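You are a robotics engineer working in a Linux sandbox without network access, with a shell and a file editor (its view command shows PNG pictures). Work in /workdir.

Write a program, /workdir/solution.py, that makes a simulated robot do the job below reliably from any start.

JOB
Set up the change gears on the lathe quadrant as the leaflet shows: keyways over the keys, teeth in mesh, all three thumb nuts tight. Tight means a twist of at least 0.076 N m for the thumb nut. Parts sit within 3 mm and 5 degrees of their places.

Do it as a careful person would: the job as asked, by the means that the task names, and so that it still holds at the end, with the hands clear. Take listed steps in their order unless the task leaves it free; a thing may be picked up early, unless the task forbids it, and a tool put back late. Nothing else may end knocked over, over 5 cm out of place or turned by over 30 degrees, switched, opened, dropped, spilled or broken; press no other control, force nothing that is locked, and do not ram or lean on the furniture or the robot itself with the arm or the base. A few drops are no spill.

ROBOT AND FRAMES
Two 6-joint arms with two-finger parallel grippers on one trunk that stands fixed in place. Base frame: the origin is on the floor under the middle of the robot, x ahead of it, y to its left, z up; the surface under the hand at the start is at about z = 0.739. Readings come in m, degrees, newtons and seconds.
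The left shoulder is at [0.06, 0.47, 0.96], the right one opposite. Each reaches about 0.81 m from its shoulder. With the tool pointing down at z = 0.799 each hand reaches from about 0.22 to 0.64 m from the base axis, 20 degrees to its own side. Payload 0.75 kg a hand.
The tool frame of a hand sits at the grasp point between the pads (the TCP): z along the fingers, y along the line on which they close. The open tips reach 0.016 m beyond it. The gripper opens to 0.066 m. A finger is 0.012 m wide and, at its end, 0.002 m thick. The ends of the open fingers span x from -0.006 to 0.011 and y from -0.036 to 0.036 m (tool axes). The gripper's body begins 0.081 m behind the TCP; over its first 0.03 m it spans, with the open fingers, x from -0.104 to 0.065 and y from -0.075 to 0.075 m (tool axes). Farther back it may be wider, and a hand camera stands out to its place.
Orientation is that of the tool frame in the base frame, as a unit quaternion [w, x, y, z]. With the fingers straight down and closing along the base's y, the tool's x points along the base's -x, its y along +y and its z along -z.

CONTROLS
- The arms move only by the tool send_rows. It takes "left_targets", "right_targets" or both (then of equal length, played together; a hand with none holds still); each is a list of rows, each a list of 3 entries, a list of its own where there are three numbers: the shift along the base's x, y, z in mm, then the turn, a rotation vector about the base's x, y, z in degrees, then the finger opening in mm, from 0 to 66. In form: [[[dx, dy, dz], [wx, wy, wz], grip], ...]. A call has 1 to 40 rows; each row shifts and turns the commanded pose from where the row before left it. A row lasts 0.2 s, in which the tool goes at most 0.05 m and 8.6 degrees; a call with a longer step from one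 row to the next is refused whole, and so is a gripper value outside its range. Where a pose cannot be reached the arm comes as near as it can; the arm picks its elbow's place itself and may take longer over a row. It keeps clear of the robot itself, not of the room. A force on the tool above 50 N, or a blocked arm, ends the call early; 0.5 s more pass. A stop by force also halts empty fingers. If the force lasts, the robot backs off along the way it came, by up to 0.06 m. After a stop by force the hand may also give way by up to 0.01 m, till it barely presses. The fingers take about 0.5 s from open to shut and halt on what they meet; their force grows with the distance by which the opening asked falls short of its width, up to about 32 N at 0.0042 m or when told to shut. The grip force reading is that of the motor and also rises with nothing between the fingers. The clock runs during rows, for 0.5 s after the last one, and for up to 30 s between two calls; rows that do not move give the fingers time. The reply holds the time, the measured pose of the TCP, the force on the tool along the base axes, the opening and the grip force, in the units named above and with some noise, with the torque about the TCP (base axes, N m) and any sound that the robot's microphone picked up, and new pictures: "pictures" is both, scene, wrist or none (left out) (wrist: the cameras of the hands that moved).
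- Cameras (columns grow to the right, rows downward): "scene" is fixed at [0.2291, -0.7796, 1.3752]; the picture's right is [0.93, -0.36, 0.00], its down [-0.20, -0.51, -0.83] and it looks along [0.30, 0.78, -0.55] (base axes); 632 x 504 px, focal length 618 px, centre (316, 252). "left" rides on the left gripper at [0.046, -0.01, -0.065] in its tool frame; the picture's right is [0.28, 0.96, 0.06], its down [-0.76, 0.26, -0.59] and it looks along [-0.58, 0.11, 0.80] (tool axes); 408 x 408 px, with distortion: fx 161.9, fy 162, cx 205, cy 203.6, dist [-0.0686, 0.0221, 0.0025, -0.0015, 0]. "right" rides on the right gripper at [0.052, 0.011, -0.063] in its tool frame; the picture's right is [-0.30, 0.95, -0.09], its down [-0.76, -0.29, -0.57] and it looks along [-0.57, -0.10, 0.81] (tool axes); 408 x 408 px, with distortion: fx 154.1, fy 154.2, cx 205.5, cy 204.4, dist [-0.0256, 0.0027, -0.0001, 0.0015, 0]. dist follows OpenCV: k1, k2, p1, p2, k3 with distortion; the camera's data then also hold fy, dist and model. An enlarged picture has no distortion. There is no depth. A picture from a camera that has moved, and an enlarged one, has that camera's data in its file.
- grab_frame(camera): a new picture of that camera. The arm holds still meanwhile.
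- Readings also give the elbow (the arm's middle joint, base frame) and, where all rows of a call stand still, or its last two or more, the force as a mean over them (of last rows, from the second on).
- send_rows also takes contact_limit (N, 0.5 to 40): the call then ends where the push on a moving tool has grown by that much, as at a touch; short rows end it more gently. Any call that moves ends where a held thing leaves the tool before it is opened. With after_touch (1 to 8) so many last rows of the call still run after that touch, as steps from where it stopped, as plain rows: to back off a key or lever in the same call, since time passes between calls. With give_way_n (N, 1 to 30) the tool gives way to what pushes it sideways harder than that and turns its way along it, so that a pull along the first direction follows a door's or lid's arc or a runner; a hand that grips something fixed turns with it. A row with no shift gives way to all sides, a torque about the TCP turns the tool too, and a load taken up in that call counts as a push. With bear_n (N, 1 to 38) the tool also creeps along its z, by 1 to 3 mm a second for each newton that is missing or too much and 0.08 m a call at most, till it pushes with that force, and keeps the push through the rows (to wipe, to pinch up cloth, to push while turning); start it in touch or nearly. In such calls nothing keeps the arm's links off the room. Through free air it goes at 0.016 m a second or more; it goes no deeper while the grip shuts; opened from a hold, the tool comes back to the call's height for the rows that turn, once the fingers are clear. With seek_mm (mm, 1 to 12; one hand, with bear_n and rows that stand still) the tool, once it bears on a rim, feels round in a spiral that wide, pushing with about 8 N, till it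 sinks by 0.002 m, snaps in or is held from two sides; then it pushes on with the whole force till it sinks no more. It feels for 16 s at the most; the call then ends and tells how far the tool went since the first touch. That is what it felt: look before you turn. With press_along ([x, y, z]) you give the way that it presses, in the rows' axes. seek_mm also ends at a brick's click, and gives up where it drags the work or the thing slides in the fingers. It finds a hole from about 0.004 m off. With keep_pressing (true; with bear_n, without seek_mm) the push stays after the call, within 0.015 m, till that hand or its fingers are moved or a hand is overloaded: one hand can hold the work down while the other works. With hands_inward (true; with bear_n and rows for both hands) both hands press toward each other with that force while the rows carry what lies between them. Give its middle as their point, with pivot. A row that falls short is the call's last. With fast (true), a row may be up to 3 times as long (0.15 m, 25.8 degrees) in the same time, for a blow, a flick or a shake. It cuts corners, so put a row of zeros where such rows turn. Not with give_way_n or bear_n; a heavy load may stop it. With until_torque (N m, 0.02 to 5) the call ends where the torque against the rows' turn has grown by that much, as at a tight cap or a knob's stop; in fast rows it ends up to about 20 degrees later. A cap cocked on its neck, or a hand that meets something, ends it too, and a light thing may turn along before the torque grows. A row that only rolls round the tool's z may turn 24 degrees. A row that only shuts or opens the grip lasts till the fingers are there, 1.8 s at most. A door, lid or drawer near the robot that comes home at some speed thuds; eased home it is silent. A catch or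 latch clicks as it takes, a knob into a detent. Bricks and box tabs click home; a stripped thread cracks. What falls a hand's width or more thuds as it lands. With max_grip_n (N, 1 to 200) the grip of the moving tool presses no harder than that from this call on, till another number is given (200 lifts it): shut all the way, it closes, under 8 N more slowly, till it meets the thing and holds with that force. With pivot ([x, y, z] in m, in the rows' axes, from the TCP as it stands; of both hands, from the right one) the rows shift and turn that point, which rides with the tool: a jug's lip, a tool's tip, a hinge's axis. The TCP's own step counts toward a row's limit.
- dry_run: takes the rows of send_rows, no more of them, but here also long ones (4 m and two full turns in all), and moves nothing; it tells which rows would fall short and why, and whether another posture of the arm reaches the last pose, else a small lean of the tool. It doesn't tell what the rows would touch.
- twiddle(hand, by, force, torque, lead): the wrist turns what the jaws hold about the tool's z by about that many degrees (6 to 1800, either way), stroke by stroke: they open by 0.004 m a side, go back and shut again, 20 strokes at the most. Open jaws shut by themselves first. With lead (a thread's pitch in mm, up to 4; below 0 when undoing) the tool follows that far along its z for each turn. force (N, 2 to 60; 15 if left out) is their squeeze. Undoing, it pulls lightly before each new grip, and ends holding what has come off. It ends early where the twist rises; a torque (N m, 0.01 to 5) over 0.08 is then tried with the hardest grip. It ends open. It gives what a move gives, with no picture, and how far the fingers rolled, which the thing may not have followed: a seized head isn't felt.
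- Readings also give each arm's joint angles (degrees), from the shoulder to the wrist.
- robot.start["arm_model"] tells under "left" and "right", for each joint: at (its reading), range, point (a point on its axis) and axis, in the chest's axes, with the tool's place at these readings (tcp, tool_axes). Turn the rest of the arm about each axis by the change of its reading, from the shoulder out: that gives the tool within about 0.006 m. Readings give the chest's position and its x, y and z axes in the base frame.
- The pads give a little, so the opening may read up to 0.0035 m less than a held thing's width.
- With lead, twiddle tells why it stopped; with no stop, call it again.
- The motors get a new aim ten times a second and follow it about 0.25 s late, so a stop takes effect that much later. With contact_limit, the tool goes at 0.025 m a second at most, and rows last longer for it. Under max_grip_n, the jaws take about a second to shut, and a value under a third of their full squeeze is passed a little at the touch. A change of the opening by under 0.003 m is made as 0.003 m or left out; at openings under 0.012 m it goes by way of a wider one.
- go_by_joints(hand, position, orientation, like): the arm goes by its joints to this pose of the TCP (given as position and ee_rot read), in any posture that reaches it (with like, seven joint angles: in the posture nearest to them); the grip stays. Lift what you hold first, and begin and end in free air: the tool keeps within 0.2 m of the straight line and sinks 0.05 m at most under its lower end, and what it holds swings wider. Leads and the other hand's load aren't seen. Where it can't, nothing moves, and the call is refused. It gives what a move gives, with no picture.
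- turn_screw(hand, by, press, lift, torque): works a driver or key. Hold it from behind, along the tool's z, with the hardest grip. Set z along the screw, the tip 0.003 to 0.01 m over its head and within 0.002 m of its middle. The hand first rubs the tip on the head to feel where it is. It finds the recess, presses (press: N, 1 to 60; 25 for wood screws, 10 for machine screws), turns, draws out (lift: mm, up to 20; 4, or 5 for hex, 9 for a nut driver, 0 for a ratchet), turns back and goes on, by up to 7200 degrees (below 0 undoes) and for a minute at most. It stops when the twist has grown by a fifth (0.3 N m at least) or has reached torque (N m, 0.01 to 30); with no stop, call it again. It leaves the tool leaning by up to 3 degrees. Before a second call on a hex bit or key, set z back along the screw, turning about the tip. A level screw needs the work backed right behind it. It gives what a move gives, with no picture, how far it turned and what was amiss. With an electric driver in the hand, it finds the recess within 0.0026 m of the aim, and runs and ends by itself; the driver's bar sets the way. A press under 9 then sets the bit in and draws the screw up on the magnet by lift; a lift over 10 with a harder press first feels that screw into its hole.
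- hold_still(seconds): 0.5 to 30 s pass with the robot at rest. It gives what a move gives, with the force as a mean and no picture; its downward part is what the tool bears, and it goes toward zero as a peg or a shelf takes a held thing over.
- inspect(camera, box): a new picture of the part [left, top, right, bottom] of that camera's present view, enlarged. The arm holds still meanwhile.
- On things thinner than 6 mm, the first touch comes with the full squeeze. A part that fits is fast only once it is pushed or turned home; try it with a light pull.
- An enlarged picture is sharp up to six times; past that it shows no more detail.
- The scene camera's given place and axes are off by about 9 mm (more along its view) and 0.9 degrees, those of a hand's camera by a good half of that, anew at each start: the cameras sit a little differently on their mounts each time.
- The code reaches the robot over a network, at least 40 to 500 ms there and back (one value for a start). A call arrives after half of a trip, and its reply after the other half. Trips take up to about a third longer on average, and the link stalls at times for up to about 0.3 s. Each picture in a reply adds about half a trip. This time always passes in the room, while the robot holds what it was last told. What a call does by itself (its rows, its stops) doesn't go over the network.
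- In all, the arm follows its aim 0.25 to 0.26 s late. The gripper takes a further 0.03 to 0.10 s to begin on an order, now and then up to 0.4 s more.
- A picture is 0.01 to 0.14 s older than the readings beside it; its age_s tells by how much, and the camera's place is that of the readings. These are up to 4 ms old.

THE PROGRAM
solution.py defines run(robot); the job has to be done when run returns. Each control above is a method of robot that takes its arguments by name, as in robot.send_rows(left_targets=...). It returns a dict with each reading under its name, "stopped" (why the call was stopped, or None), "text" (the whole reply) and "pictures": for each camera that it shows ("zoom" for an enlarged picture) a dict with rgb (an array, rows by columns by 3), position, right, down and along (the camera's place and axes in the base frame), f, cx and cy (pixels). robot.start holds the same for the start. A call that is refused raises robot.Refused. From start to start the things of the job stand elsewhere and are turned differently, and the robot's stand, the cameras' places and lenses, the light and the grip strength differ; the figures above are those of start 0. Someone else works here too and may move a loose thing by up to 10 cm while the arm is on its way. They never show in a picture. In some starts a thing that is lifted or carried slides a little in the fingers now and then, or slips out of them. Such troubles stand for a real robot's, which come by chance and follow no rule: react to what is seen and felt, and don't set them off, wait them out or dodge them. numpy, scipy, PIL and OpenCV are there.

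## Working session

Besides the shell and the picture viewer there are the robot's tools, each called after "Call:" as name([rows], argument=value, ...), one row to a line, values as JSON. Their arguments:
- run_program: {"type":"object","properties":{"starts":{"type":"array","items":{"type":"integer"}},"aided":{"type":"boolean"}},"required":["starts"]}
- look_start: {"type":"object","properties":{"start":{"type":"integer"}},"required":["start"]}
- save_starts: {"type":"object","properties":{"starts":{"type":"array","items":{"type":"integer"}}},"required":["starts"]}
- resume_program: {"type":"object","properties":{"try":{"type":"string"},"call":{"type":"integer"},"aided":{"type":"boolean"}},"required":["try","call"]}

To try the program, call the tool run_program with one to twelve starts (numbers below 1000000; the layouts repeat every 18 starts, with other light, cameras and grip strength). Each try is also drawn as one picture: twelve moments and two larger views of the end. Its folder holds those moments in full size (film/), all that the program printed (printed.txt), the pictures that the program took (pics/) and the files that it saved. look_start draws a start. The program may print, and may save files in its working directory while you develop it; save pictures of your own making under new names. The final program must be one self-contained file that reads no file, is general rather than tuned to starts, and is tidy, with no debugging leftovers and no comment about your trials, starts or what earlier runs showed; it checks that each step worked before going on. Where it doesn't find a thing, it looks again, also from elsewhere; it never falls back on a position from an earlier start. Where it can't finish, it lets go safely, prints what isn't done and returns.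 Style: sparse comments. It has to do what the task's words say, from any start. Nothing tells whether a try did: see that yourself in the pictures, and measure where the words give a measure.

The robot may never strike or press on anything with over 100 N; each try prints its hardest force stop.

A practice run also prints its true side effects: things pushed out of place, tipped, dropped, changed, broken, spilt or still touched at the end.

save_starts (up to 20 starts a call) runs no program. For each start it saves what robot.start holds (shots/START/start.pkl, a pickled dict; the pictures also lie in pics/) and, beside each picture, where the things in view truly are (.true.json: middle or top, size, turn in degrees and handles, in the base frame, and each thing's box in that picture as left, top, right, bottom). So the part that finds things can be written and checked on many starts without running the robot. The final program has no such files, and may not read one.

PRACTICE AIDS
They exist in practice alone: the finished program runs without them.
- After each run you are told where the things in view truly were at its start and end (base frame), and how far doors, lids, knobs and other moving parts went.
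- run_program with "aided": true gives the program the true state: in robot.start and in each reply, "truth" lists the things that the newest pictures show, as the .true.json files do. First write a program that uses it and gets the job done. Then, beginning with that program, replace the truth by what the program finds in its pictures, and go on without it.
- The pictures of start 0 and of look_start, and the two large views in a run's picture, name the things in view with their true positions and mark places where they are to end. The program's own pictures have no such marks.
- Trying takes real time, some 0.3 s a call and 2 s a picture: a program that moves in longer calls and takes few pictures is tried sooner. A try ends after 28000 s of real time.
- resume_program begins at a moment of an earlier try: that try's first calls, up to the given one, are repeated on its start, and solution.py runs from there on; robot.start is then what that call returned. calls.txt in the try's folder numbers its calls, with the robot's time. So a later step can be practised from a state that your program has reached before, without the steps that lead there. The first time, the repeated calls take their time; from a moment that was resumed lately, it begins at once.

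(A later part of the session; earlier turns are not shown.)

Call:
run_program(starts=[6,9,11,15,18,19,20,21,22,23], aided=true)

```text
start 6: the program ran to its end; ended at 2193 s after 1451 calls; force stops 1, the hardest at 55 N; side effects: none; picture: runs/043_start6/film.png
truly, at the start (base frame, m): lathe quadrant middle [0.596, -0.023, 0.772], turned -73.0 degrees; keyed bush middle [0.604, 0.424, 0.76], turned 38.0 degrees; keyed bush middle [0.541, 0.129, 0.76], turned -5.0 degrees; keyed bush middle [0.437, 0.231, 0.773], turned -34.0 degrees; small steel gear middle [0.59, 0.332, 0.775], turned 154.0 degrees; large iron gear middle [0.588, 0.229, 0.775], turned 136.0 degrees; small brass gear middle [0.617, -0.223, 0.775], turned -58.0 degrees; large fibre gear middle [0.646, -0.322, 0.775], turned -107.0 degrees; gear spacer middle [0.507, 0.282, 0.775], turned 1.0 degrees; gear spacer middle [0.553, -0.296, 0.775], turned -163.0 degrees; thumb nut middle [0.444, -0.256, 0.768], turned 163.0 degrees; thumb nut middle [0.471, -0.422, 0.768], turned 45.0 degrees; thumb nut middle [0.538, -0.223, 0.768], turned -117.0 degrees; gear parts board middle [0.562, -0.293, 0.762], turned -73.0 degrees
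truly, at the end (base frame, m): lathe quadrant middle [0.601, -0.027, 0.772], turned -74.0 degrees; keyed bush middle [0.596, -0.037, 0.777], turned -75.0 degrees; keyed bush middle [0.605, 0.006, 0.777], turned -77.0 degrees; keyed bush middle [0.58, 0.041, 0.777], turned -72.0 degrees; small steel gear middle [0.58, 0.041, 0.774], turned -72.0 degrees; large iron gear middle [0.605, 0.006, 0.774], turned -76.0 degrees; small brass gear middle [0.605, 0.006, 0.783], turned -77.0 degrees; large fibre gear middle [0.596, -0.037, 0.783], turned -75.0 degrees; gear spacer middle [0.58, 0.041, 0.783], turned -73.0 degrees; thumb nut middle [0.58, 0.041, 0.795], turned 10.0 degrees; thumb nut middle [0.596, -0.037, 0.795], turned -85.0 degrees; thumb nut middle [0.605, 0.006, 0.795], turned 82.0 degrees; gear parts board middle [0.517, 0.282, 0.762], turned -91.0 degrees; gear parts board middle [0.563, -0.293, 0.762], turned -73.0 degrees; brown postal box left front ear middle [0.268, -0.764, 0.751], turned to 0.0 degrees (shut 90.0, open 0.0); brown postal box left side middle [0.36, -0.761, 0.751], turned to 0.0 degrees (shut 90.0, open 0.0)
truly, parts that move: brown postal box left back ear turns from 90 (shut) to 0 (open) degrees: 0 at the start, 0 to 0 on the way, 0 at the end; brown postal box left front ear turns from 90 (shut) to 0 (open) degrees: 0 at the start, 0 to 0 on the way, 0 at the end; brown postal box left side turns from 90 (shut) to 0 (open) degrees: 0 at the start, 0 to 0 on the way, 0 at the end

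start 9: the program ran to its end; ended at 2421 s after 1537 calls; force stops 0; side effects: gears base is still touched; gears nut b is still touched; gears ring c is still touched; picture: runs/043_start9/film.png
truly, at the start (base frame, m): lathe quadrant middle [0.544, -0.04, 0.771], turned -125.0 degrees; keyed bush middle [0.416, 0.061, 0.759], turned -94.0 degrees; keyed bush middle [0.454, 0.34, 0.77], turned -6.0 degrees; keyed bush middle [0.454, 0.217, 0.77], turned 36.0 degrees; small steel gear middle [0.613, 0.299, 0.772], turned 176.0 degrees; large iron gear middle [0.643, -0.366, 0.772], turned -34.0 degrees; small brass gear middle [0.633, -0.27, 0.772], turned 170.0 degrees; large fibre gear middle [0.605, 0.203, 0.772], turned -148.0 degrees; gear spacer middle [0.532, 0.257, 0.772], turned 176.0 degrees; gear spacer middle [0.562, -0.326, 0.772], turned -174.0 degrees; thumb nut middle [0.463, -0.26, 0.766], turned 99.0 degrees; thumb nut middle [0.323, -0.114, 0.754], turned -132.0 degrees; thumb nut middle [0.516, -0.208, 0.754], turned 14.0 degrees; gear parts board middle [0.542, 0.256, 0.759], turned -94.0 degrees; gear parts board middle [0.571, -0.325, 0.759], turned -84.0 degrees
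truly, at the end (base frame, m): lathe quadrant middle [0.274, -0.041, 0.771], turned -121.0 degrees; keyed bush middle [0.301, -0.022, 0.776], turned -122.0 degrees; keyed bush middle [0.264, -0.045, 0.776], turned -125.0 degrees; keyed bush middle [0.31, 0.021, 0.776], turned -124.0 degrees; small steel gear middle [0.31, 0.021, 0.772], turned -123.0 degrees; large iron gear middle [0.301, -0.022, 0.772], turned -121.0 degrees; small brass gear middle [0.301, -0.022, 0.782], turned -121.0 degrees; large fibre gear middle [0.264, -0.045, 0.782], turned -124.0 degrees; gear spacer middle [0.264, -0.044, 0.772], turned -124.0 degrees; thumb nut middle [0.264, -0.044, 0.794], turned 42.0 degrees; thumb nut middle [0.31, 0.021, 0.794], turned 68.0 degrees; thumb nut middle [0.301, -0.022, 0.794], turned 32.0 degrees; gear parts board middle [0.542, 0.256, 0.759], turned -94.0 degrees; gear parts board middle [0.571, -0.325, 0.759], turned -84.0 degrees
truly, parts that move: brown postal box left front ear turns from 90 (shut) to 0 (open) degrees: 0 at the start, 0 to 0 on the way, 0 at the end; brown postal box left side turns from 90 (shut) to 0 (open) degrees: 0 at the start, 0 to 0 on the way, 0 at the end

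start 11: the program ran to its end; ended at 2036 s after 1173 calls; force stops 0; side effects: none; picture: runs/043_start11/film.png
truly, at the start (base frame, m): lathe quadrant middle [0.511, -0.021, 0.771], turned -60.0 degrees; keyed bush middle [0.464, 0.314, 0.769], turned -109.0 degrees; keyed bush middle [0.4, 0.159, 0.758], turned -30.0 degrees; keyed bush middle [0.454, 0.262, 0.769], turned -64.0 degrees; small steel gear middle [0.64, -0.231, 0.769], turned -151.0 degrees; large iron gear middle [0.596, 0.225, 0.769], turned -170.0 degrees; small brass gear middle [0.621, 0.315, 0.769], turned -170.0 degrees; large fibre gear middle [0.66, -0.322, 0.769], turned -94.0 degrees; gear spacer middle [0.537, 0.29, 0.769], turned 165.0 degrees; gear spacer middle [0.578, -0.293, 0.769], turned -167.0 degrees; thumb nut middle [0.511, -0.257, 0.764], turned -63.0 degrees; thumb nut middle [0.499, -0.4, 0.764], turned 36.0 degrees; thumb nut middle [0.425, -0.305, 0.753], turned 40.0 degrees; gear parts board middle [0.586, -0.291, 0.756], turned -77.0 degrees
truly, at the end (base frame, m): lathe quadrant middle [0.513, -0.026, 0.771], turned -60.0 degrees; keyed bush middle [0.51, -0.038, 0.776], turned -63.0 degrees; keyed bush middle [0.472, 0.042, 0.776], turned -64.0 degrees; keyed bush middle [0.509, 0.01, 0.776], turned -58.0 degrees; small steel gear middle [0.472, 0.042, 0.772], turned -65.0 degrees; large iron gear middle [0.509, 0.011, 0.772], turned -58.0 degrees; small brass gear middle [0.509, 0.011, 0.783], turned -59.0 degrees; large fibre gear middle [0.51, -0.038, 0.783], turned -63.0 degrees; gear spacer middle [0.472, 0.042, 0.783], turned -67.0 degrees; thumb nut middle [0.509, 0.011, 0.796], turned -127.0 degrees; thumb nut middle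 [0.51, -0.038, 0.796], turned -14.0 degrees; thumb nut middle [0.472, 0.042, 0.796], turned -14.0 degrees; gear parts board middle [0.545, 0.287, 0.756], turned -105.0 degrees; brown postal box left front ear middle [0.264, -0.759, 0.747], turned to 0.0 degrees (shut 90.0, open 0.0); brown postal box left side middle [0.356, -0.756, 0.747], turned to 0.0 degrees (shut 90.0, open 0.0); gear parts board middle [0.587, -0.29, 0.756], turned -77.0 degrees
truly, parts that move: brown postal box left side turns from 90 (shut) to 0 (open) degrees: 0 at the start, 0 to 0 on the way, 0 at the end; brown postal box left back ear turns from 90 (shut) to 0 (open) degrees: 0 at the start, 0 to 0 on the way, 0 at the end; brown postal box left lid wing turns from 90 (shut) to 0 (open) degrees: 0 at the start, 0 to 0 on the way, 0 at the end; brown postal box left front ear turns from 90 (shut) to 0 (open) degrees: 0 at the start, 0 to 0 on the way, 0 at the end

start 15: the program ran to its end; ended at 1515 s after 898 calls; force stops 0; side effects: none; picture: runs/043_start15/film.png
truly, at the start (base frame, m): lathe quadrant middle [0.57, -0.002, 0.76], turned -109.0 degrees; keyed bush middle [0.433, 0.048, 0.747], turned -11.0 degrees; keyed bush middle [0.464, 0.359, 0.747], turned 127.0 degrees; keyed bush middle [0.526, 0.234, 0.758], turned 170.0 degrees; small steel gear middle [0.608, -0.212, 0.759], turned 175.0 degrees; large iron gear middle [0.68, 0.238, 0.759], turned 174.0 degrees; small brass gear middle [0.692, 0.334, 0.759], turned -37.0 degrees; large fibre gear middle [0.63, -0.307, 0.759], turned -20.0 degrees; gear spacer middle [0.609, 0.296, 0.759], turned -39.0 degrees; gear spacer middle [0.544, -0.277, 0.759], turned -167.0 degrees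; thumb nut middle [0.446, -0.246, 0.753], turned 82.0 degrees; thumb nut middle [0.42, -0.069, 0.742], turned -32.0 degrees; thumb nut middle [0.446, -0.325, 0.753], turned -66.0 degrees; gear parts board middle [0.553, -0.275, 0.746], turned -77.0 degrees
truly, at the end (base frame, m): lathe quadrant middle [0.274, -0.031, 0.76], turned -108.0 degrees; keyed bush middle [0.297, 0.047, 0.766], turned -107.0 degrees; keyed bush middle [0.263, -0.038, 0.766], turned -115.0 degrees; keyed bush middle [0.299, -0.003, 0.766], turned -108.0 degrees; small steel gear middle [0.297, 0.047, 0.762], turned -107.0 degrees; large iron gear middle [0.299, -0.003, 0.762], turned -108.0 degrees; small brass gear middle [0.68, 0.335, 0.759], turned -43.0 degrees; large fibre gear middle [0.63, -0.307, 0.759], turned -20.0 degrees; gear spacer middle [0.606, 0.298, 0.759], turned -39.0 degrees; gear spacer middle [0.263, -0.038, 0.762], turned -115.0 degrees; thumb nut middle [0.446, -0.246, 0.753], turned 82.0 degrees; thumb nut middle [0.288, -0.268, 0.742], turned -41.0 degrees; thumb nut middle [0.446, -0.325, 0.753], turned -66.0 degrees; gear parts board middle [0.615, 0.296, 0.746], turned -98.0 degrees; brown postal box left front ear middle [0.192, -0.702, 0.735], turned to 0.0 degrees (shut 90.0, open 0.0); brown postal box left side middle [0.283, -0.711, 0.735], turned to 0.0 degrees (shut 90.0, open 0.0)
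truly, parts that move: brown postal box left side turns from 90 (shut) to 0 (open) degrees: 0 at the start, 0 to 0 on the way, 0 at the end; brown postal box left front ear turns from 90 (shut) to 0 (open) degrees: 0 at the start, 0 to 0 on the way, 0 at the end; brown postal box left back ear turns from 90 (shut) to 0 (open) degrees: 0 at the start, 0 to 0 on the way, 0 at the end

start 18: the program ran to its end; ended at 1881 s after 1134 calls; force stops 0; side effects: none; picture: runs/043_start18/film.png
truly, at the start (base frame, m): lathe quadrant middle [0.55, 0.023, 0.765], turned -81.0 degrees; keyed bush middle [0.62, 0.425, 0.763], turned -94.0 degrees; keyed bush middle [0.436, 0.304, 0.763], turned 60.0 degrees; keyed bush middle [0.465, 0.25, 0.763], turned 175.0 degrees; small steel gear middle [0.619, -0.295, 0.764], turned -100.0 degrees; large iron gear middle [0.626, -0.396, 0.764], turned 123.0 degrees; small brass gear middle [0.617, 0.378, 0.764], turned -93.0 degrees; large fibre gear middle [0.617, 0.278, 0.764], turned -58.0 degrees; gear spacer middle [0.537, 0.328, 0.764], turned 180.0 degrees; gear spacer middle [0.542, -0.351, 0.764], turned -176.0 degrees; thumb nut middle [0.462, -0.278, 0.758], turned -136.0 degrees; thumb nut middle [0.627, -0.218, 0.746], turned -31.0 degrees; thumb nut middle [0.471, -0.201, 0.746], turned -59.0 degrees; gear parts board middle [0.552, -0.35, 0.751], turned -86.0 degrees
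truly, at the end (base frame, m): lathe quadrant middle [0.292, -0.038, 0.765], turned -84.0 degrees; keyed bush middle [0.304, -0.002, 0.77], turned -83.0 degrees; keyed bush middle [0.282, 0.042, 0.77], turned -86.0 degrees; small steel gear middle [0.619, -0.295, 0.764], turned -100.0 degrees; large iron gear middle [0.626, -0.396, 0.764], turned 123.0 degrees; small brass gear middle [0.617, 0.378, 0.764], turned -93.0 degrees; large fibre gear middle [0.617, 0.278, 0.764], turned -58.0 degrees; gear spacer middle [0.537, 0.328, 0.764], turned 180.0 degrees; gear spacer middle [0.542, -0.351, 0.764], turned -176.0 degrees; thumb nut middle [0.462, -0.278, 0.758], turned -136.0 degrees; thumb nut middle [0.627, -0.218, 0.746], turned -31.0 degrees; thumb nut middle [0.471, -0.201, 0.746], turned -59.0 degrees; gear parts board middle [0.547, 0.328, 0.751], turned -90.0 degrees; gear parts board middle [0.552, -0.35, 0.751], turned -86.0 degrees; brown postal box left front ear middle [0.277, -0.762, 0.74], turned to 0.0 degrees (shut 90.0, open 0.0); brown postal box left side middle [0.369, -0.757, 0.74], turned to 0.0 degrees (shut 90.0, open 0.0)
truly, parts that move: brown postal box left front ear turns from 90 (shut) to 0 (open) degrees: 0 at the start, 0 to 0 on the way, 0 at the end; brown postal box left side turns from 90 (shut) to 0 (open) degrees: 0 at the start, 0 to 0 on the way, 0 at the end; brown postal box left back ear turns from 90 (shut) to 0 (open) degrees: 0 at the start, 0 to 0 on the way, 0 at the end; brown postal box left lid wing turns from 90 (shut) to 0 (open) degrees: 0 at the start, 0 to 0 on the way, 0 at the end

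start 19: the program ran to its end; ended at 1811 s after 1323 calls; force stops 0; side effects: gears nut a on the floor; picture: runs/043_start19/film.png
truly, at the start (base frame, m): lathe quadrant middle [0.535, -0.033, 0.759], turned -76.0 degrees; keyed bush middle [0.578, 0.344, 0.758], turned -147.0 degrees; keyed bush middle [0.455, 0.106, 0.746], turned 177.0 degrees; keyed bush middle [0.473, 0.192, 0.758], turned -134.0 degrees; small steel gear middle [0.577, -0.318, 0.759], turned -33.0 degrees; large iron gear middle [0.614, 0.188, 0.759], turned -27.0 degrees; small brass gear middle [0.628, 0.29, 0.759], turned 41.0 degrees; large fibre gear middle [0.581, -0.421, 0.759], turned 127.0 degrees; gear spacer middle [0.539, 0.25, 0.759], turned 172.0 degrees; gear spacer middle [0.496, -0.373, 0.759], turned -178.0 degrees; thumb nut middle [0.402, -0.321, 0.753], turned -91.0 degrees; thumb nut middle [0.51, -0.48, 0.753], turned -50.0 degrees; thumb nut middle [0.388, -0.415, 0.753], turned -46.0 degrees; gear parts board middle [0.549, 0.249, 0.746], turned -98.0 degrees; gear parts board middle [0.507, -0.373, 0.746], turned -88.0 degrees
truly, at the end (base frame, m): lathe quadrant middle [0.298, -0.032, 0.759], turned -76.0 degrees; keyed bush middle [0.292, -0.042, 0.764], turned -78.0 degrees; keyed bush middle [0.277, 0.043, 0.764], turned -72.0 degrees; keyed bush middle [0.304, 0.004, 0.764], turned -79.0 degrees; small steel gear middle [0.277, 0.043, 0.76], turned -73.0 degrees; large iron gear middle [0.304, 0.004, 0.76], turned -80.0 degrees; small brass gear middle [0.304, 0.004, 0.77], turned -79.0 degrees; large fibre gear middle [0.292, -0.042, 0.77], turned -78.0 degrees; gear spacer middle [0.292, -0.042, 0.76], turned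 -77.0 degrees; gear spacer middle [0.277, 0.043, 0.77], turned -69.0 degrees; thumb nut middle [0.17, -0.515, 0.741], turned -168.0 degrees; thumb nut middle [0.191, -0.455, 0.746], turned -52.0 degrees; gear parts board middle [0.382, -0.05, 0.775], turned -4.0 degrees; gear parts board middle [0.549, 0.249, 0.746], turned -98.0 degrees; brown postal box left side middle [0.259, -0.765, 0.735], turned to 0.0 degrees (shut 90.0, open 0.0); brown postal box left back ear middle [0.349, -0.771, 0.735], turned to 0.0 degrees (shut 90.0, open 0.0)
truly, parts that move: brown postal box left back ear turns from 90 (shut) to 0 (open) degrees: 0 at the start, 0 to 0 on the way, 0 at the end; brown postal box left lid wing turns from 90 (shut) to 0 (open) degrees: 0 at the start, 0 to 0 on the way, 0 at the end; brown postal box left side turns from 90 (shut) to 0 (open) degrees: 0 at the start, 0 to 0 on the way, 0 at the end

start 20: the program ran to its end; ended at 2762 s after 1959 calls; force stops 0; side effects: gears base is still touched; picture: runs/043_start20/film.png
truly, at the start (base frame, m): lathe quadrant middle [0.555, 0.04, 0.764], turned -82.0 degrees; keyed bush middle [0.48, 0.451, 0.762], turned -2.0 degrees; keyed bush middle [0.608, 0.499, 0.751], turned -20.0 degrees; keyed bush middle [0.444, 0.3, 0.762], turned -52.0 degrees; small steel gear middle [0.615, 0.409, 0.762], turned 41.0 degrees; large iron gear middle [0.649, -0.223, 0.762], turned -72.0 degrees; small brass gear middle [0.624, -0.133, 0.762], turned -156.0 degrees; large fibre gear middle [0.606, 0.317, 0.762], turned -90.0 degrees; gear spacer middle [0.537, 0.37, 0.762], turned 175.0 degrees; gear spacer middle [0.565, -0.198, 0.762], turned -164.0 degrees; thumb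 nut middle [0.468, -0.148, 0.757], turned -142.0 degrees; thumb nut middle [0.635, -0.343, 0.746], turned -58.0 degrees; thumb nut middle [0.503, -0.286, 0.757], turned -172.0 degrees; gear parts board middle [0.574, -0.195, 0.75], turned -74.0 degrees
truly, at the end (base frame, m): lathe quadrant middle [0.296, -0.023, 0.764], turned -82.0 degrees; keyed bush middle [0.289, -0.033, 0.77], turned -83.0 degrees; keyed bush middle [0.282, 0.056, 0.77], turned -77.0 degrees; small steel gear middle [0.282, 0.056, 0.766], turned -77.0 degrees; large iron gear middle [0.305, 0.012, 0.766], turned -85.0 degrees; small brass gear middle [0.305, 0.013, 0.777], turned -84.0 degrees; large fibre gear middle [0.288, -0.033, 0.777], turned -83.0 degrees; gear spacer middle [0.282, 0.055, 0.777], turned -77.0 degrees; gear spacer middle [0.288, -0.033, 0.766], turned -84.0 degrees; thumb nut middle [0.282, 0.056, 0.79], turned -154.0 degrees; thumb nut middle [0.182, -0.019, 0.746], turned -36.0 degrees; thumb nut middle [0.305, 0.013, 0.79], turned -178.0 degrees; gear parts board middle [0.574, -0.196, 0.75], turned -74.0 degrees; gear parts board middle [0.546, 0.369, 0.75], turned -95.0 degrees
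truly, parts that move: brown postal box left side turns from 90 (shut) to 0 (open) degrees: 0 at the start, 0 to 0 on the way, 0 at the end; brown postal box left back ear turns from 90 (shut) to 0 (open) degrees: 0 at the start, 0 to 0 on the way, 0 at the end; brown postal box front wall turns from 90 (shut) to 0 (open) degrees: -0 at the start, -0 to -0 on the way, -0 at the end; brown postal box left lid wing turns from 90 (shut) to 0 (open) degrees: 0 at the start, 0 to 0 on the way, 0 at the end

start 21: the program ran to its end; ended at 2566 s after 1601 calls; force stops 0; side effects: none; picture: runs/043_start21/film.png
truly, at the start (base frame, m): lathe quadrant middle [0.511, -0.031, 0.774], turned -91.0 degrees; keyed bush middle [0.458, 0.154, 0.773], turned -144.0 degrees; keyed bush middle [0.606, 0.355, 0.773], turned -15.0 degrees; keyed bush middle [0.425, 0.206, 0.773], turned -87.0 degrees; small steel gear middle [0.622, -0.291, 0.774], turned -6.0 degrees; large iron gear middle [0.578, 0.221, 0.774], turned 92.0 degrees; small brass gear middle [0.568, 0.324, 0.774], turned 37.0 degrees; large fibre gear middle [0.629, -0.394, 0.774], turned -50.0 degrees; gear spacer middle [0.491, 0.265, 0.774], turned -175.0 degrees; gear spacer middle [0.543, -0.348, 0.774], turned -176.0 degrees; thumb nut middle [0.484, -0.281, 0.768], turned -150.0 degrees; thumb nut middle [0.542, -0.428, 0.768], turned -150.0 degrees; thumb nut middle [0.404, -0.424, 0.761], turned -48.0 degrees; gear parts board middle [0.501, 0.266, 0.761], turned -85.0 degrees; gear parts board middle [0.554, -0.347, 0.761], turned -86.0 degrees
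truly, at the end (base frame, m): lathe quadrant middle [0.514, -0.033, 0.774], turned -91.0 degrees; keyed bush middle [0.514, 0.047, 0.779], turned -97.0 degrees; keyed bush middle [0.505, -0.041, 0.779], turned -99.0 degrees; keyed bush middle [0.529, 0.001, 0.779], turned -87.0 degrees; small steel gear middle [0.513, 0.046, 0.775], turned -96.0 degrees; large iron gear middle [0.529, 0.001, 0.775], turned -88.0 degrees; small brass gear middle [0.529, 0.001, 0.786], turned -88.0 degrees; large fibre gear middle [0.505, -0.041, 0.786], turned -98.0 degrees; gear spacer middle [0.506, -0.041, 0.775], turned -100.0 degrees; gear spacer middle [0.514, 0.047, 0.786], turned -100.0 degrees; thumb nut middle [0.513, 0.047, 0.799], turned 145.0 degrees; thumb nut middle [0.506, -0.041, 0.799], turned 165.0 degrees; thumb nut middle [0.529, 0.001, 0.799], turned -83.0 degrees; gear parts board middle [0.501, 0.266, 0.761], turned -85.0 degrees; gear parts board middle [0.554, -0.347, 0.761], turned -86.0 degrees; brown postal box left front ear middle [0.241, -0.775, 0.75], turned to 0.0 degrees (shut 90.0, open 0.0)
truly, parts that move: brown postal box left side turns from 90 (shut) to 0 (open) degrees: 0 at the start, 0 to 0 on the way, 0 at the end; brown postal box left back ear turns from 90 (shut) to 0 (open) degrees: 0 at the start, 0 to 0 on the way, 0 at the end; brown postal box left lid wing turns from 90 (shut) to 0 (open) degrees: 0 at the start, 0 to 0 on the way, 0 at the end; brown postal box left front ear turns from 90 (shut) to 0 (open) degrees: 0 at the start, 0 to 0 on the way, 0 at the end

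start 22: the program ran to its end; ended at 6110 s after 3468 calls; force stops 0; side effects: none; picture: runs/043_start22/film.png
truly, at the start (base frame, m): lathe quadrant middle [0.544, 0.021, 0.77], turned -95.0 degrees; keyed bush middle [0.649, 0.345, 0.771], turned 80.0 degrees; keyed bush middle [0.35, 0.302, 0.758], turned 118.0 degrees; keyed bush middle [0.42, 0.223, 0.771], turned 90.0 degrees; small steel gear middle [0.585, 0.323, 0.773], turned 142.0 degrees; large iron gear middle [0.58, 0.22, 0.773], turned 133.0 degrees; small brass gear middle [0.659, -0.288, 0.773], turned -11.0 degrees; large fibre gear middle [0.638, -0.389, 0.773], turned 95.0 degrees; gear spacer middle [0.5, 0.275, 0.773], turned 177.0 degrees; gear spacer middle [0.568, -0.322, 0.773], turned 168.0 degrees; thumb nut middle [0.492, -0.239, 0.766], turned -176.0 degrees; thumb nut middle [0.407, -0.113, 0.754], turned -8.0 degrees; thumb nut middle [0.461, -0.281, 0.766], turned -22.0 degrees; gear parts board middle [0.51, 0.275, 0.76], turned -93.0 degrees; gear parts board middle [0.578, -0.324, 0.76], turned -102.0 degrees
truly, at the end (base frame, m): lathe quadrant middle [0.243, 0.011, 0.77], turned -161.0 degrees; keyed bush middle [0.276, 0.009, 0.775], turned -160.0 degrees; keyed bush middle [0.31, 0.035, 0.775], turned -164.0 degrees; large iron gear middle [0.276, 0.009, 0.772], turned -160.0 degrees; thumb nut middle [0.17, 0.324, 0.759], turned -33.0 degrees; thumb nut middle [0.309, 0.036, 0.793], turned -5.0 degrees; gear parts board middle [0.29, 0.005, 0.812], turned 1.0 degrees; gear parts board middle [0.509, 0.274, 0.76], turned -93.0 degrees; brown postal box left front ear middle [0.286, -0.771, 0.749], turned to 0.0 degrees (shut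 90.0, open 0.0); brown postal box left side middle [0.378, -0.765, 0.749], turned to 0.0 degrees (shut 90.0, open 0.0)
truly, parts that move: brown postal box left front ear turns from 90 (shut) to 0 (open) degrees: 0 at the start, 0 to 0 on the way, 0 at the end; brown postal box left side turns from 90 (shut) to 0 (open) degrees: 0 at the start, 0 to 0 on the way, 0 at the end; brown postal box left lid wing turns from 90 (shut) to 0 (open) degrees: 0 at the start, 0 to 0 on the way, 0 at the end

start 23: the program ran to its end; ended at 1982 s after 1211 calls; force stops 0; side effects: gears nut c on the floor; picture: runs/043_start23/film.png
truly, at the start (base frame, m): lathe quadrant middle [0.548, -0.043, 0.771], turned -96.0 degrees; keyed bush middle [0.585, 0.347, 0.77], turned -35.0 degrees; keyed bush middle [0.59, 0.14, 0.77], turned 55.0 degrees; keyed bush middle [0.481, 0.193, 0.77], turned 117.0 degrees; small steel gear middle [0.612, -0.305, 0.772], turned -123.0 degrees; large iron gear middle [0.645, 0.186, 0.772], turned -128.0 degrees; small brass gear middle [0.668, 0.286, 0.772], turned -170.0 degrees; large fibre gear middle [0.604, -0.408, 0.772], turned -10.0 degrees; gear spacer middle [0.576, 0.254, 0.772], turned 167.0 degrees; gear spacer middle [0.525, -0.35, 0.772], turned 149.0 degrees; thumb nut middle [0.437, -0.293, 0.766], turned 115.0 degrees; thumb nut middle [0.397, -0.382, 0.766], turned -142.0 degrees; thumb nut middle [0.44, -0.154, 0.753], turned 99.0 degrees; gear parts board middle [0.586, 0.252, 0.759], turned -103.0 degrees; gear parts board middle [0.536, -0.351, 0.759], turned -94.0 degrees
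truly, at the end (base frame, m): lathe quadrant middle [0.277, -0.032, 0.771], turned -97.0 degrees; keyed bush middle [0.268, -0.039, 0.776], turned -101.0 degrees; keyed bush middle [0.295, -0.001, 0.776], turned -99.0 degrees; keyed bush middle [0.285, 0.045, 0.776], turned -98.0 degrees; large iron gear middle [0.295, -0.001, 0.773], turned -98.0 degrees; small brass gear middle [0.296, -0.001, 0.783], turned -99.0 degrees; large fibre gear middle [0.268, -0.039, 0.783], turned -100.0 degrees; gear spacer middle [0.285, 0.045, 0.783], turned -98.0 degrees; thumb nut middle [-0.105, 0.92, 0.013], turned -94.0 degrees; gear parts board middle [0.587, 0.263, 0.759], turned -98.0 degrees; gear parts board middle [0.535, -0.351, 0.759], turned -94.0 degrees; gear leaflet middle [0.822, -0.083, 0.879], turned -94.0 degrees; brown postal box left front ear middle [0.194, -0.781, 0.748], turned to 0.0 degrees (shut 90.0, open 0.0); brown postal box left side middle [0.285, -0.787, 0.748], turned to 0.0 degrees (shut 90.0, open 0.0)
truly, parts that move: brown postal box left front ear turns from 90 (shut) to 0 (open) degrees: 0 at the start, 0 to 0 on the way, 0 at the end; brown postal box left side turns from 90 (shut) to 0 (open) degrees: 0 at the start, 0 to 0 on the way, 0 at the end; brown postal box left back ear turns from 90 (shut) to 0 (open) degrees: 0 at the start, 0 to 0 on the way, 0 at the end
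```

```bash
cd /workdir; tmp/s 043 | sed 's/stopped in row//; s/mount //' | cut -c1-100
```

```text
== 043_start11
1173 DONE
1173 time 2793.19
== 043_start15
334 [5 bush C 16.4] the bush has moved
339 [5 bush C 16.4] the bush is not where it was
556 [7 steel gear A]  9 (right hand): the held thing left the tool; the commanded pose 
778 [9 brass gear B]  10 (left hand): the held thing left the tool; the commanded pose 
800 [9 brass gear B] the brass gear has moved
816 [9 brass gear B] the brass gear has moved
830 [9 brass gear B] the brass gear has moved
843 [9 brass gear B] the brass gear has moved
862 [9 brass gear B] the brass gear has moved
876 [9 brass gear B] the brass gear has moved
887 [9 brass gear B] the brass gear has moved
898 [9 brass gear B] the brass gear has moved
898 time 1348.29
== 043_start18
110 [1 draw_near   ]  4 (right hand): the held thing left the tool; the commanded pose 
199 [3 bush A 16.4] injected drop
270 [4 bush B 16.4] injected drop
297 [4 bush B 16.4] the bush has moved
301 [4 bush B 16.4] the bush is not where it was
467 [5 bush C 16.4] injected drop
593 [5 bush C 16.4] the bush is not seen between the fingers
868 [5 bush C 16.4] the bush is not where it was
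    raise Failure(f"no {kind.name} can be found")
<run_path>.Failure: no bush can be found
1134 time 1688.88
== 043_start19
270 [5 bush C 16.4] injected drop
390 [6 iron gear B] injected drop
411 [6 iron gear B] the iron gear is not where it was
430 [6 iron gear B] the iron gear is not where it was
449 [6 iron gear B] the iron gear is not where it was
470 [6 iron gear B] the iron gear is not where it was
539 [7 steel gear A] injected drop
613 [8 spacer C 19.4] injected drop
704 [8 spacer C 19.4] the spacer is not where it was
843 [9 brass gear B] injected drop
923 [10 fibre gear C] injected drop
979 [10 fibre gear C] the fibre gear is not where it was
1055 [11 spacer A 29.4] injected drop
1137 [12 thumb nut A] injected drop
1242 [12 thumb nut A]  16 (right hand): the held thing left the tool; the commanded pose
1274 [12 thumb nut A]  17 (right hand): the held thing left the tool; the commanded pose
1300 [12 thumb nut A] the quadrant is not where it was
    raise Failure("the quadrant cannot be found")
<run_path>.Failure: the quadrant cannot be found
1323 time 1750.71
== 043_start20
101 [1 draw_near   ]  8 (right hand): the held thing left the tool; the commanded pose 
352 [6 iron gear B] injected drop
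468 [7 steel gear A] injected drop
560 [8 spacer C 19.4] injected drop
627 [8 spacer C 19.4] the spacer is not where it was
819 [9 brass gear B] injected drop
892 [10 fibre gear C] injected drop
978 [11 spacer A 29.4] injected drop
1114 [12 thumb nut A] injected drop
1299 [13 thumb nut B] injected drop
1482 [13 thumb nut B] the thumb nut does not go over stud B
1680 [14 thumb nut C] injected drop
1736 [14 thumb nut C] the fingers missed the thumb nut
1755 [14 thumb nut C] the fingers missed the thumb nut
1776 [14 thumb nut C] the fingers missed the thumb nut
1801 [14 thumb nut C] the fingers missed the thumb nut
1819 [14 thumb nut C] the fingers missed the thumb nut
1841 [14 thumb nut C] the fingers missed the thumb nut
1871 [14 thumb nut C] the fingers missed the thumb nut
1892 [14 thumb nut C] the fingers missed the thumb nut
1914 [14 thumb nut C] the fingers missed the thumb nut
1938 [14 thumb nut C] the fingers missed the thumb nut
1959 [14 thumb nut C] the fingers missed the thumb nut
    raise Failure(trouble)
<run_path>.Failure: the fingers missed the thumb nut
1959 time 3680.13
== 043_start21
103 [1 draw_near   ]  5 (right hand): the held thing left the tool; the commanded pose 
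137 [1 draw_near   ]  7 (left hand): the held thing left the tool; the commanded pose i
519 [8 spacer C 19.4] injected drop
623 [9 brass gear B] injected drop
701 [9 brass gear B] the brass gear has moved
713 [9 brass gear B] the brass gear is not where it was
831 [10 fibre gear C] injected drop
914 [11 spacer A 29.4] injected drop
989 [12 thumb nut A] injected drop
1277 [13 thumb nut B] injected drop
1428 [14 thumb nut C] injected drop
1601 DONE
1601 time 3413.74
== 043_start22
741 [9 brass gear B] injected drop
791 [9 brass gear B]  1 (right hand): the held thing left the tool; the commanded pose 
882 [10 fibre gear C] injected drop
1021 [11 spacer A 29.4] injected drop
1102 [12 thumb nut A] injected drop
1239 [12 thumb nut A] the nut is not seen on stud A
1274 [12 thumb nut A] the quadrant is not where it was
1361 [13 thumb nut B] injected drop
1708 [13 thumb nut B] the thumb nut does not go home on stud B
2041 [13 thumb nut B] the thumb nut does not go home on stud B
2385 [13 thumb nut B] the thumb nut does not go home on stud B
2732 [13 thumb nut B] the thumb nut does not go home on stud B
3083 [13 thumb nut B] the thumb nut does not go home on stud B
3225 [13 thumb nut B]  10 (left hand): the held thing left the tool; the commanded pose 
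3423 [14 thumb nut C] injected drop
3449 [14 thumb nut C] the quadrant is not where it was
    raise Failure("the quadrant cannot be found")
<run_path>.Failure: the quadrant cannot be found
3468 time 5587.60
== 043_start23
800 [12 thumb nut A] injected drop
1027 [13 thumb nut B] injected drop
1123 [13 thumb nut B]  14 (left hand): the held thing left the tool; the commanded pose 
1139 [13 thumb nut B] the thumb nut is out of reach
1147 [13 thumb nut B] the thumb nut is out of reach
1155 [13 thumb nut B] the thumb nut is out of reach
1163 [13 thumb nut B] the thumb nut is out of reach
1171 [13 thumb nut B] the thumb nut is out of reach
1179 [13 thumb nut B] the thumb nut is out of reach
1187 [13 thumb nut B] the thumb nut is out of reach
1195 [13 thumb nut B] the thumb nut is out of reach
1203 [13 thumb nut B] the thumb nut is out of reach
1211 [13 thumb nut B] the thumb nut is out of reach
    raise Failure(trouble)
<run_path>.Failure: the thumb nut is out of reach
1211 time 2182.10
== 043_start6
558 [9 brass gear B] the brass gear is not where it was
620 [9 brass gear B]  10 (right hand): the held thing left the tool; the commanded pose
716 [10 fibre gear C] the fibre gear is not where it was
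734 [10 fibre gear C] the fibre gear is not where it was
1188 [13 thumb nut B] the fingers missed the nut on stud B
1451 DONE
1451 time 3253.12
== 043_start9
177 [1 draw_near   ] the thumb nut has moved
186 [1 draw_near   ] the thumb nut is not where it was
255 [1 draw_near   ] the fingers missed the wall of the boss
286 [1 draw_near   ] the fingers missed the wall of the boss
321 [1 draw_near   ] the fingers missed the wall of the boss
365 [1 draw_near   ]  8 (right hand): the held thing left the tool; the commanded pose 
790 [9 brass gear B] the brass gear is not where it was
1402 [15 put_back   ] the fingers missed the wall of the boss
1442 [15 put_back   ] the fingers missed the wall of the boss
1474 [15 put_back   ] the fingers missed the wall of the boss
1503 [15 put_back   ] the fingers missed the wall of the boss
1537 [15 put_back   ] the fingers missed the wall of the boss
1537 time 3247.64
```

```bash
cd /workdir && wc -l src/* && ls runs | tail -15
```

```text
   81 src/a_geom.py
  175 src/b_vision.py
  175 src/c_shapes.py
  140 src/d_belief.py
  242 src/e_arm.py
  329 src/f_bench.py
  354 src/g_hands.py
  289 src/h_job.py
   13 src/i_run.py
 1798 total
041_start5
041_start7
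041_start8
041_start9
042_start0
043_start11
043_start15
043_start18
043_start19
043_start20
043_start21
043_start22
043_start23
043_start6
043_start9
```

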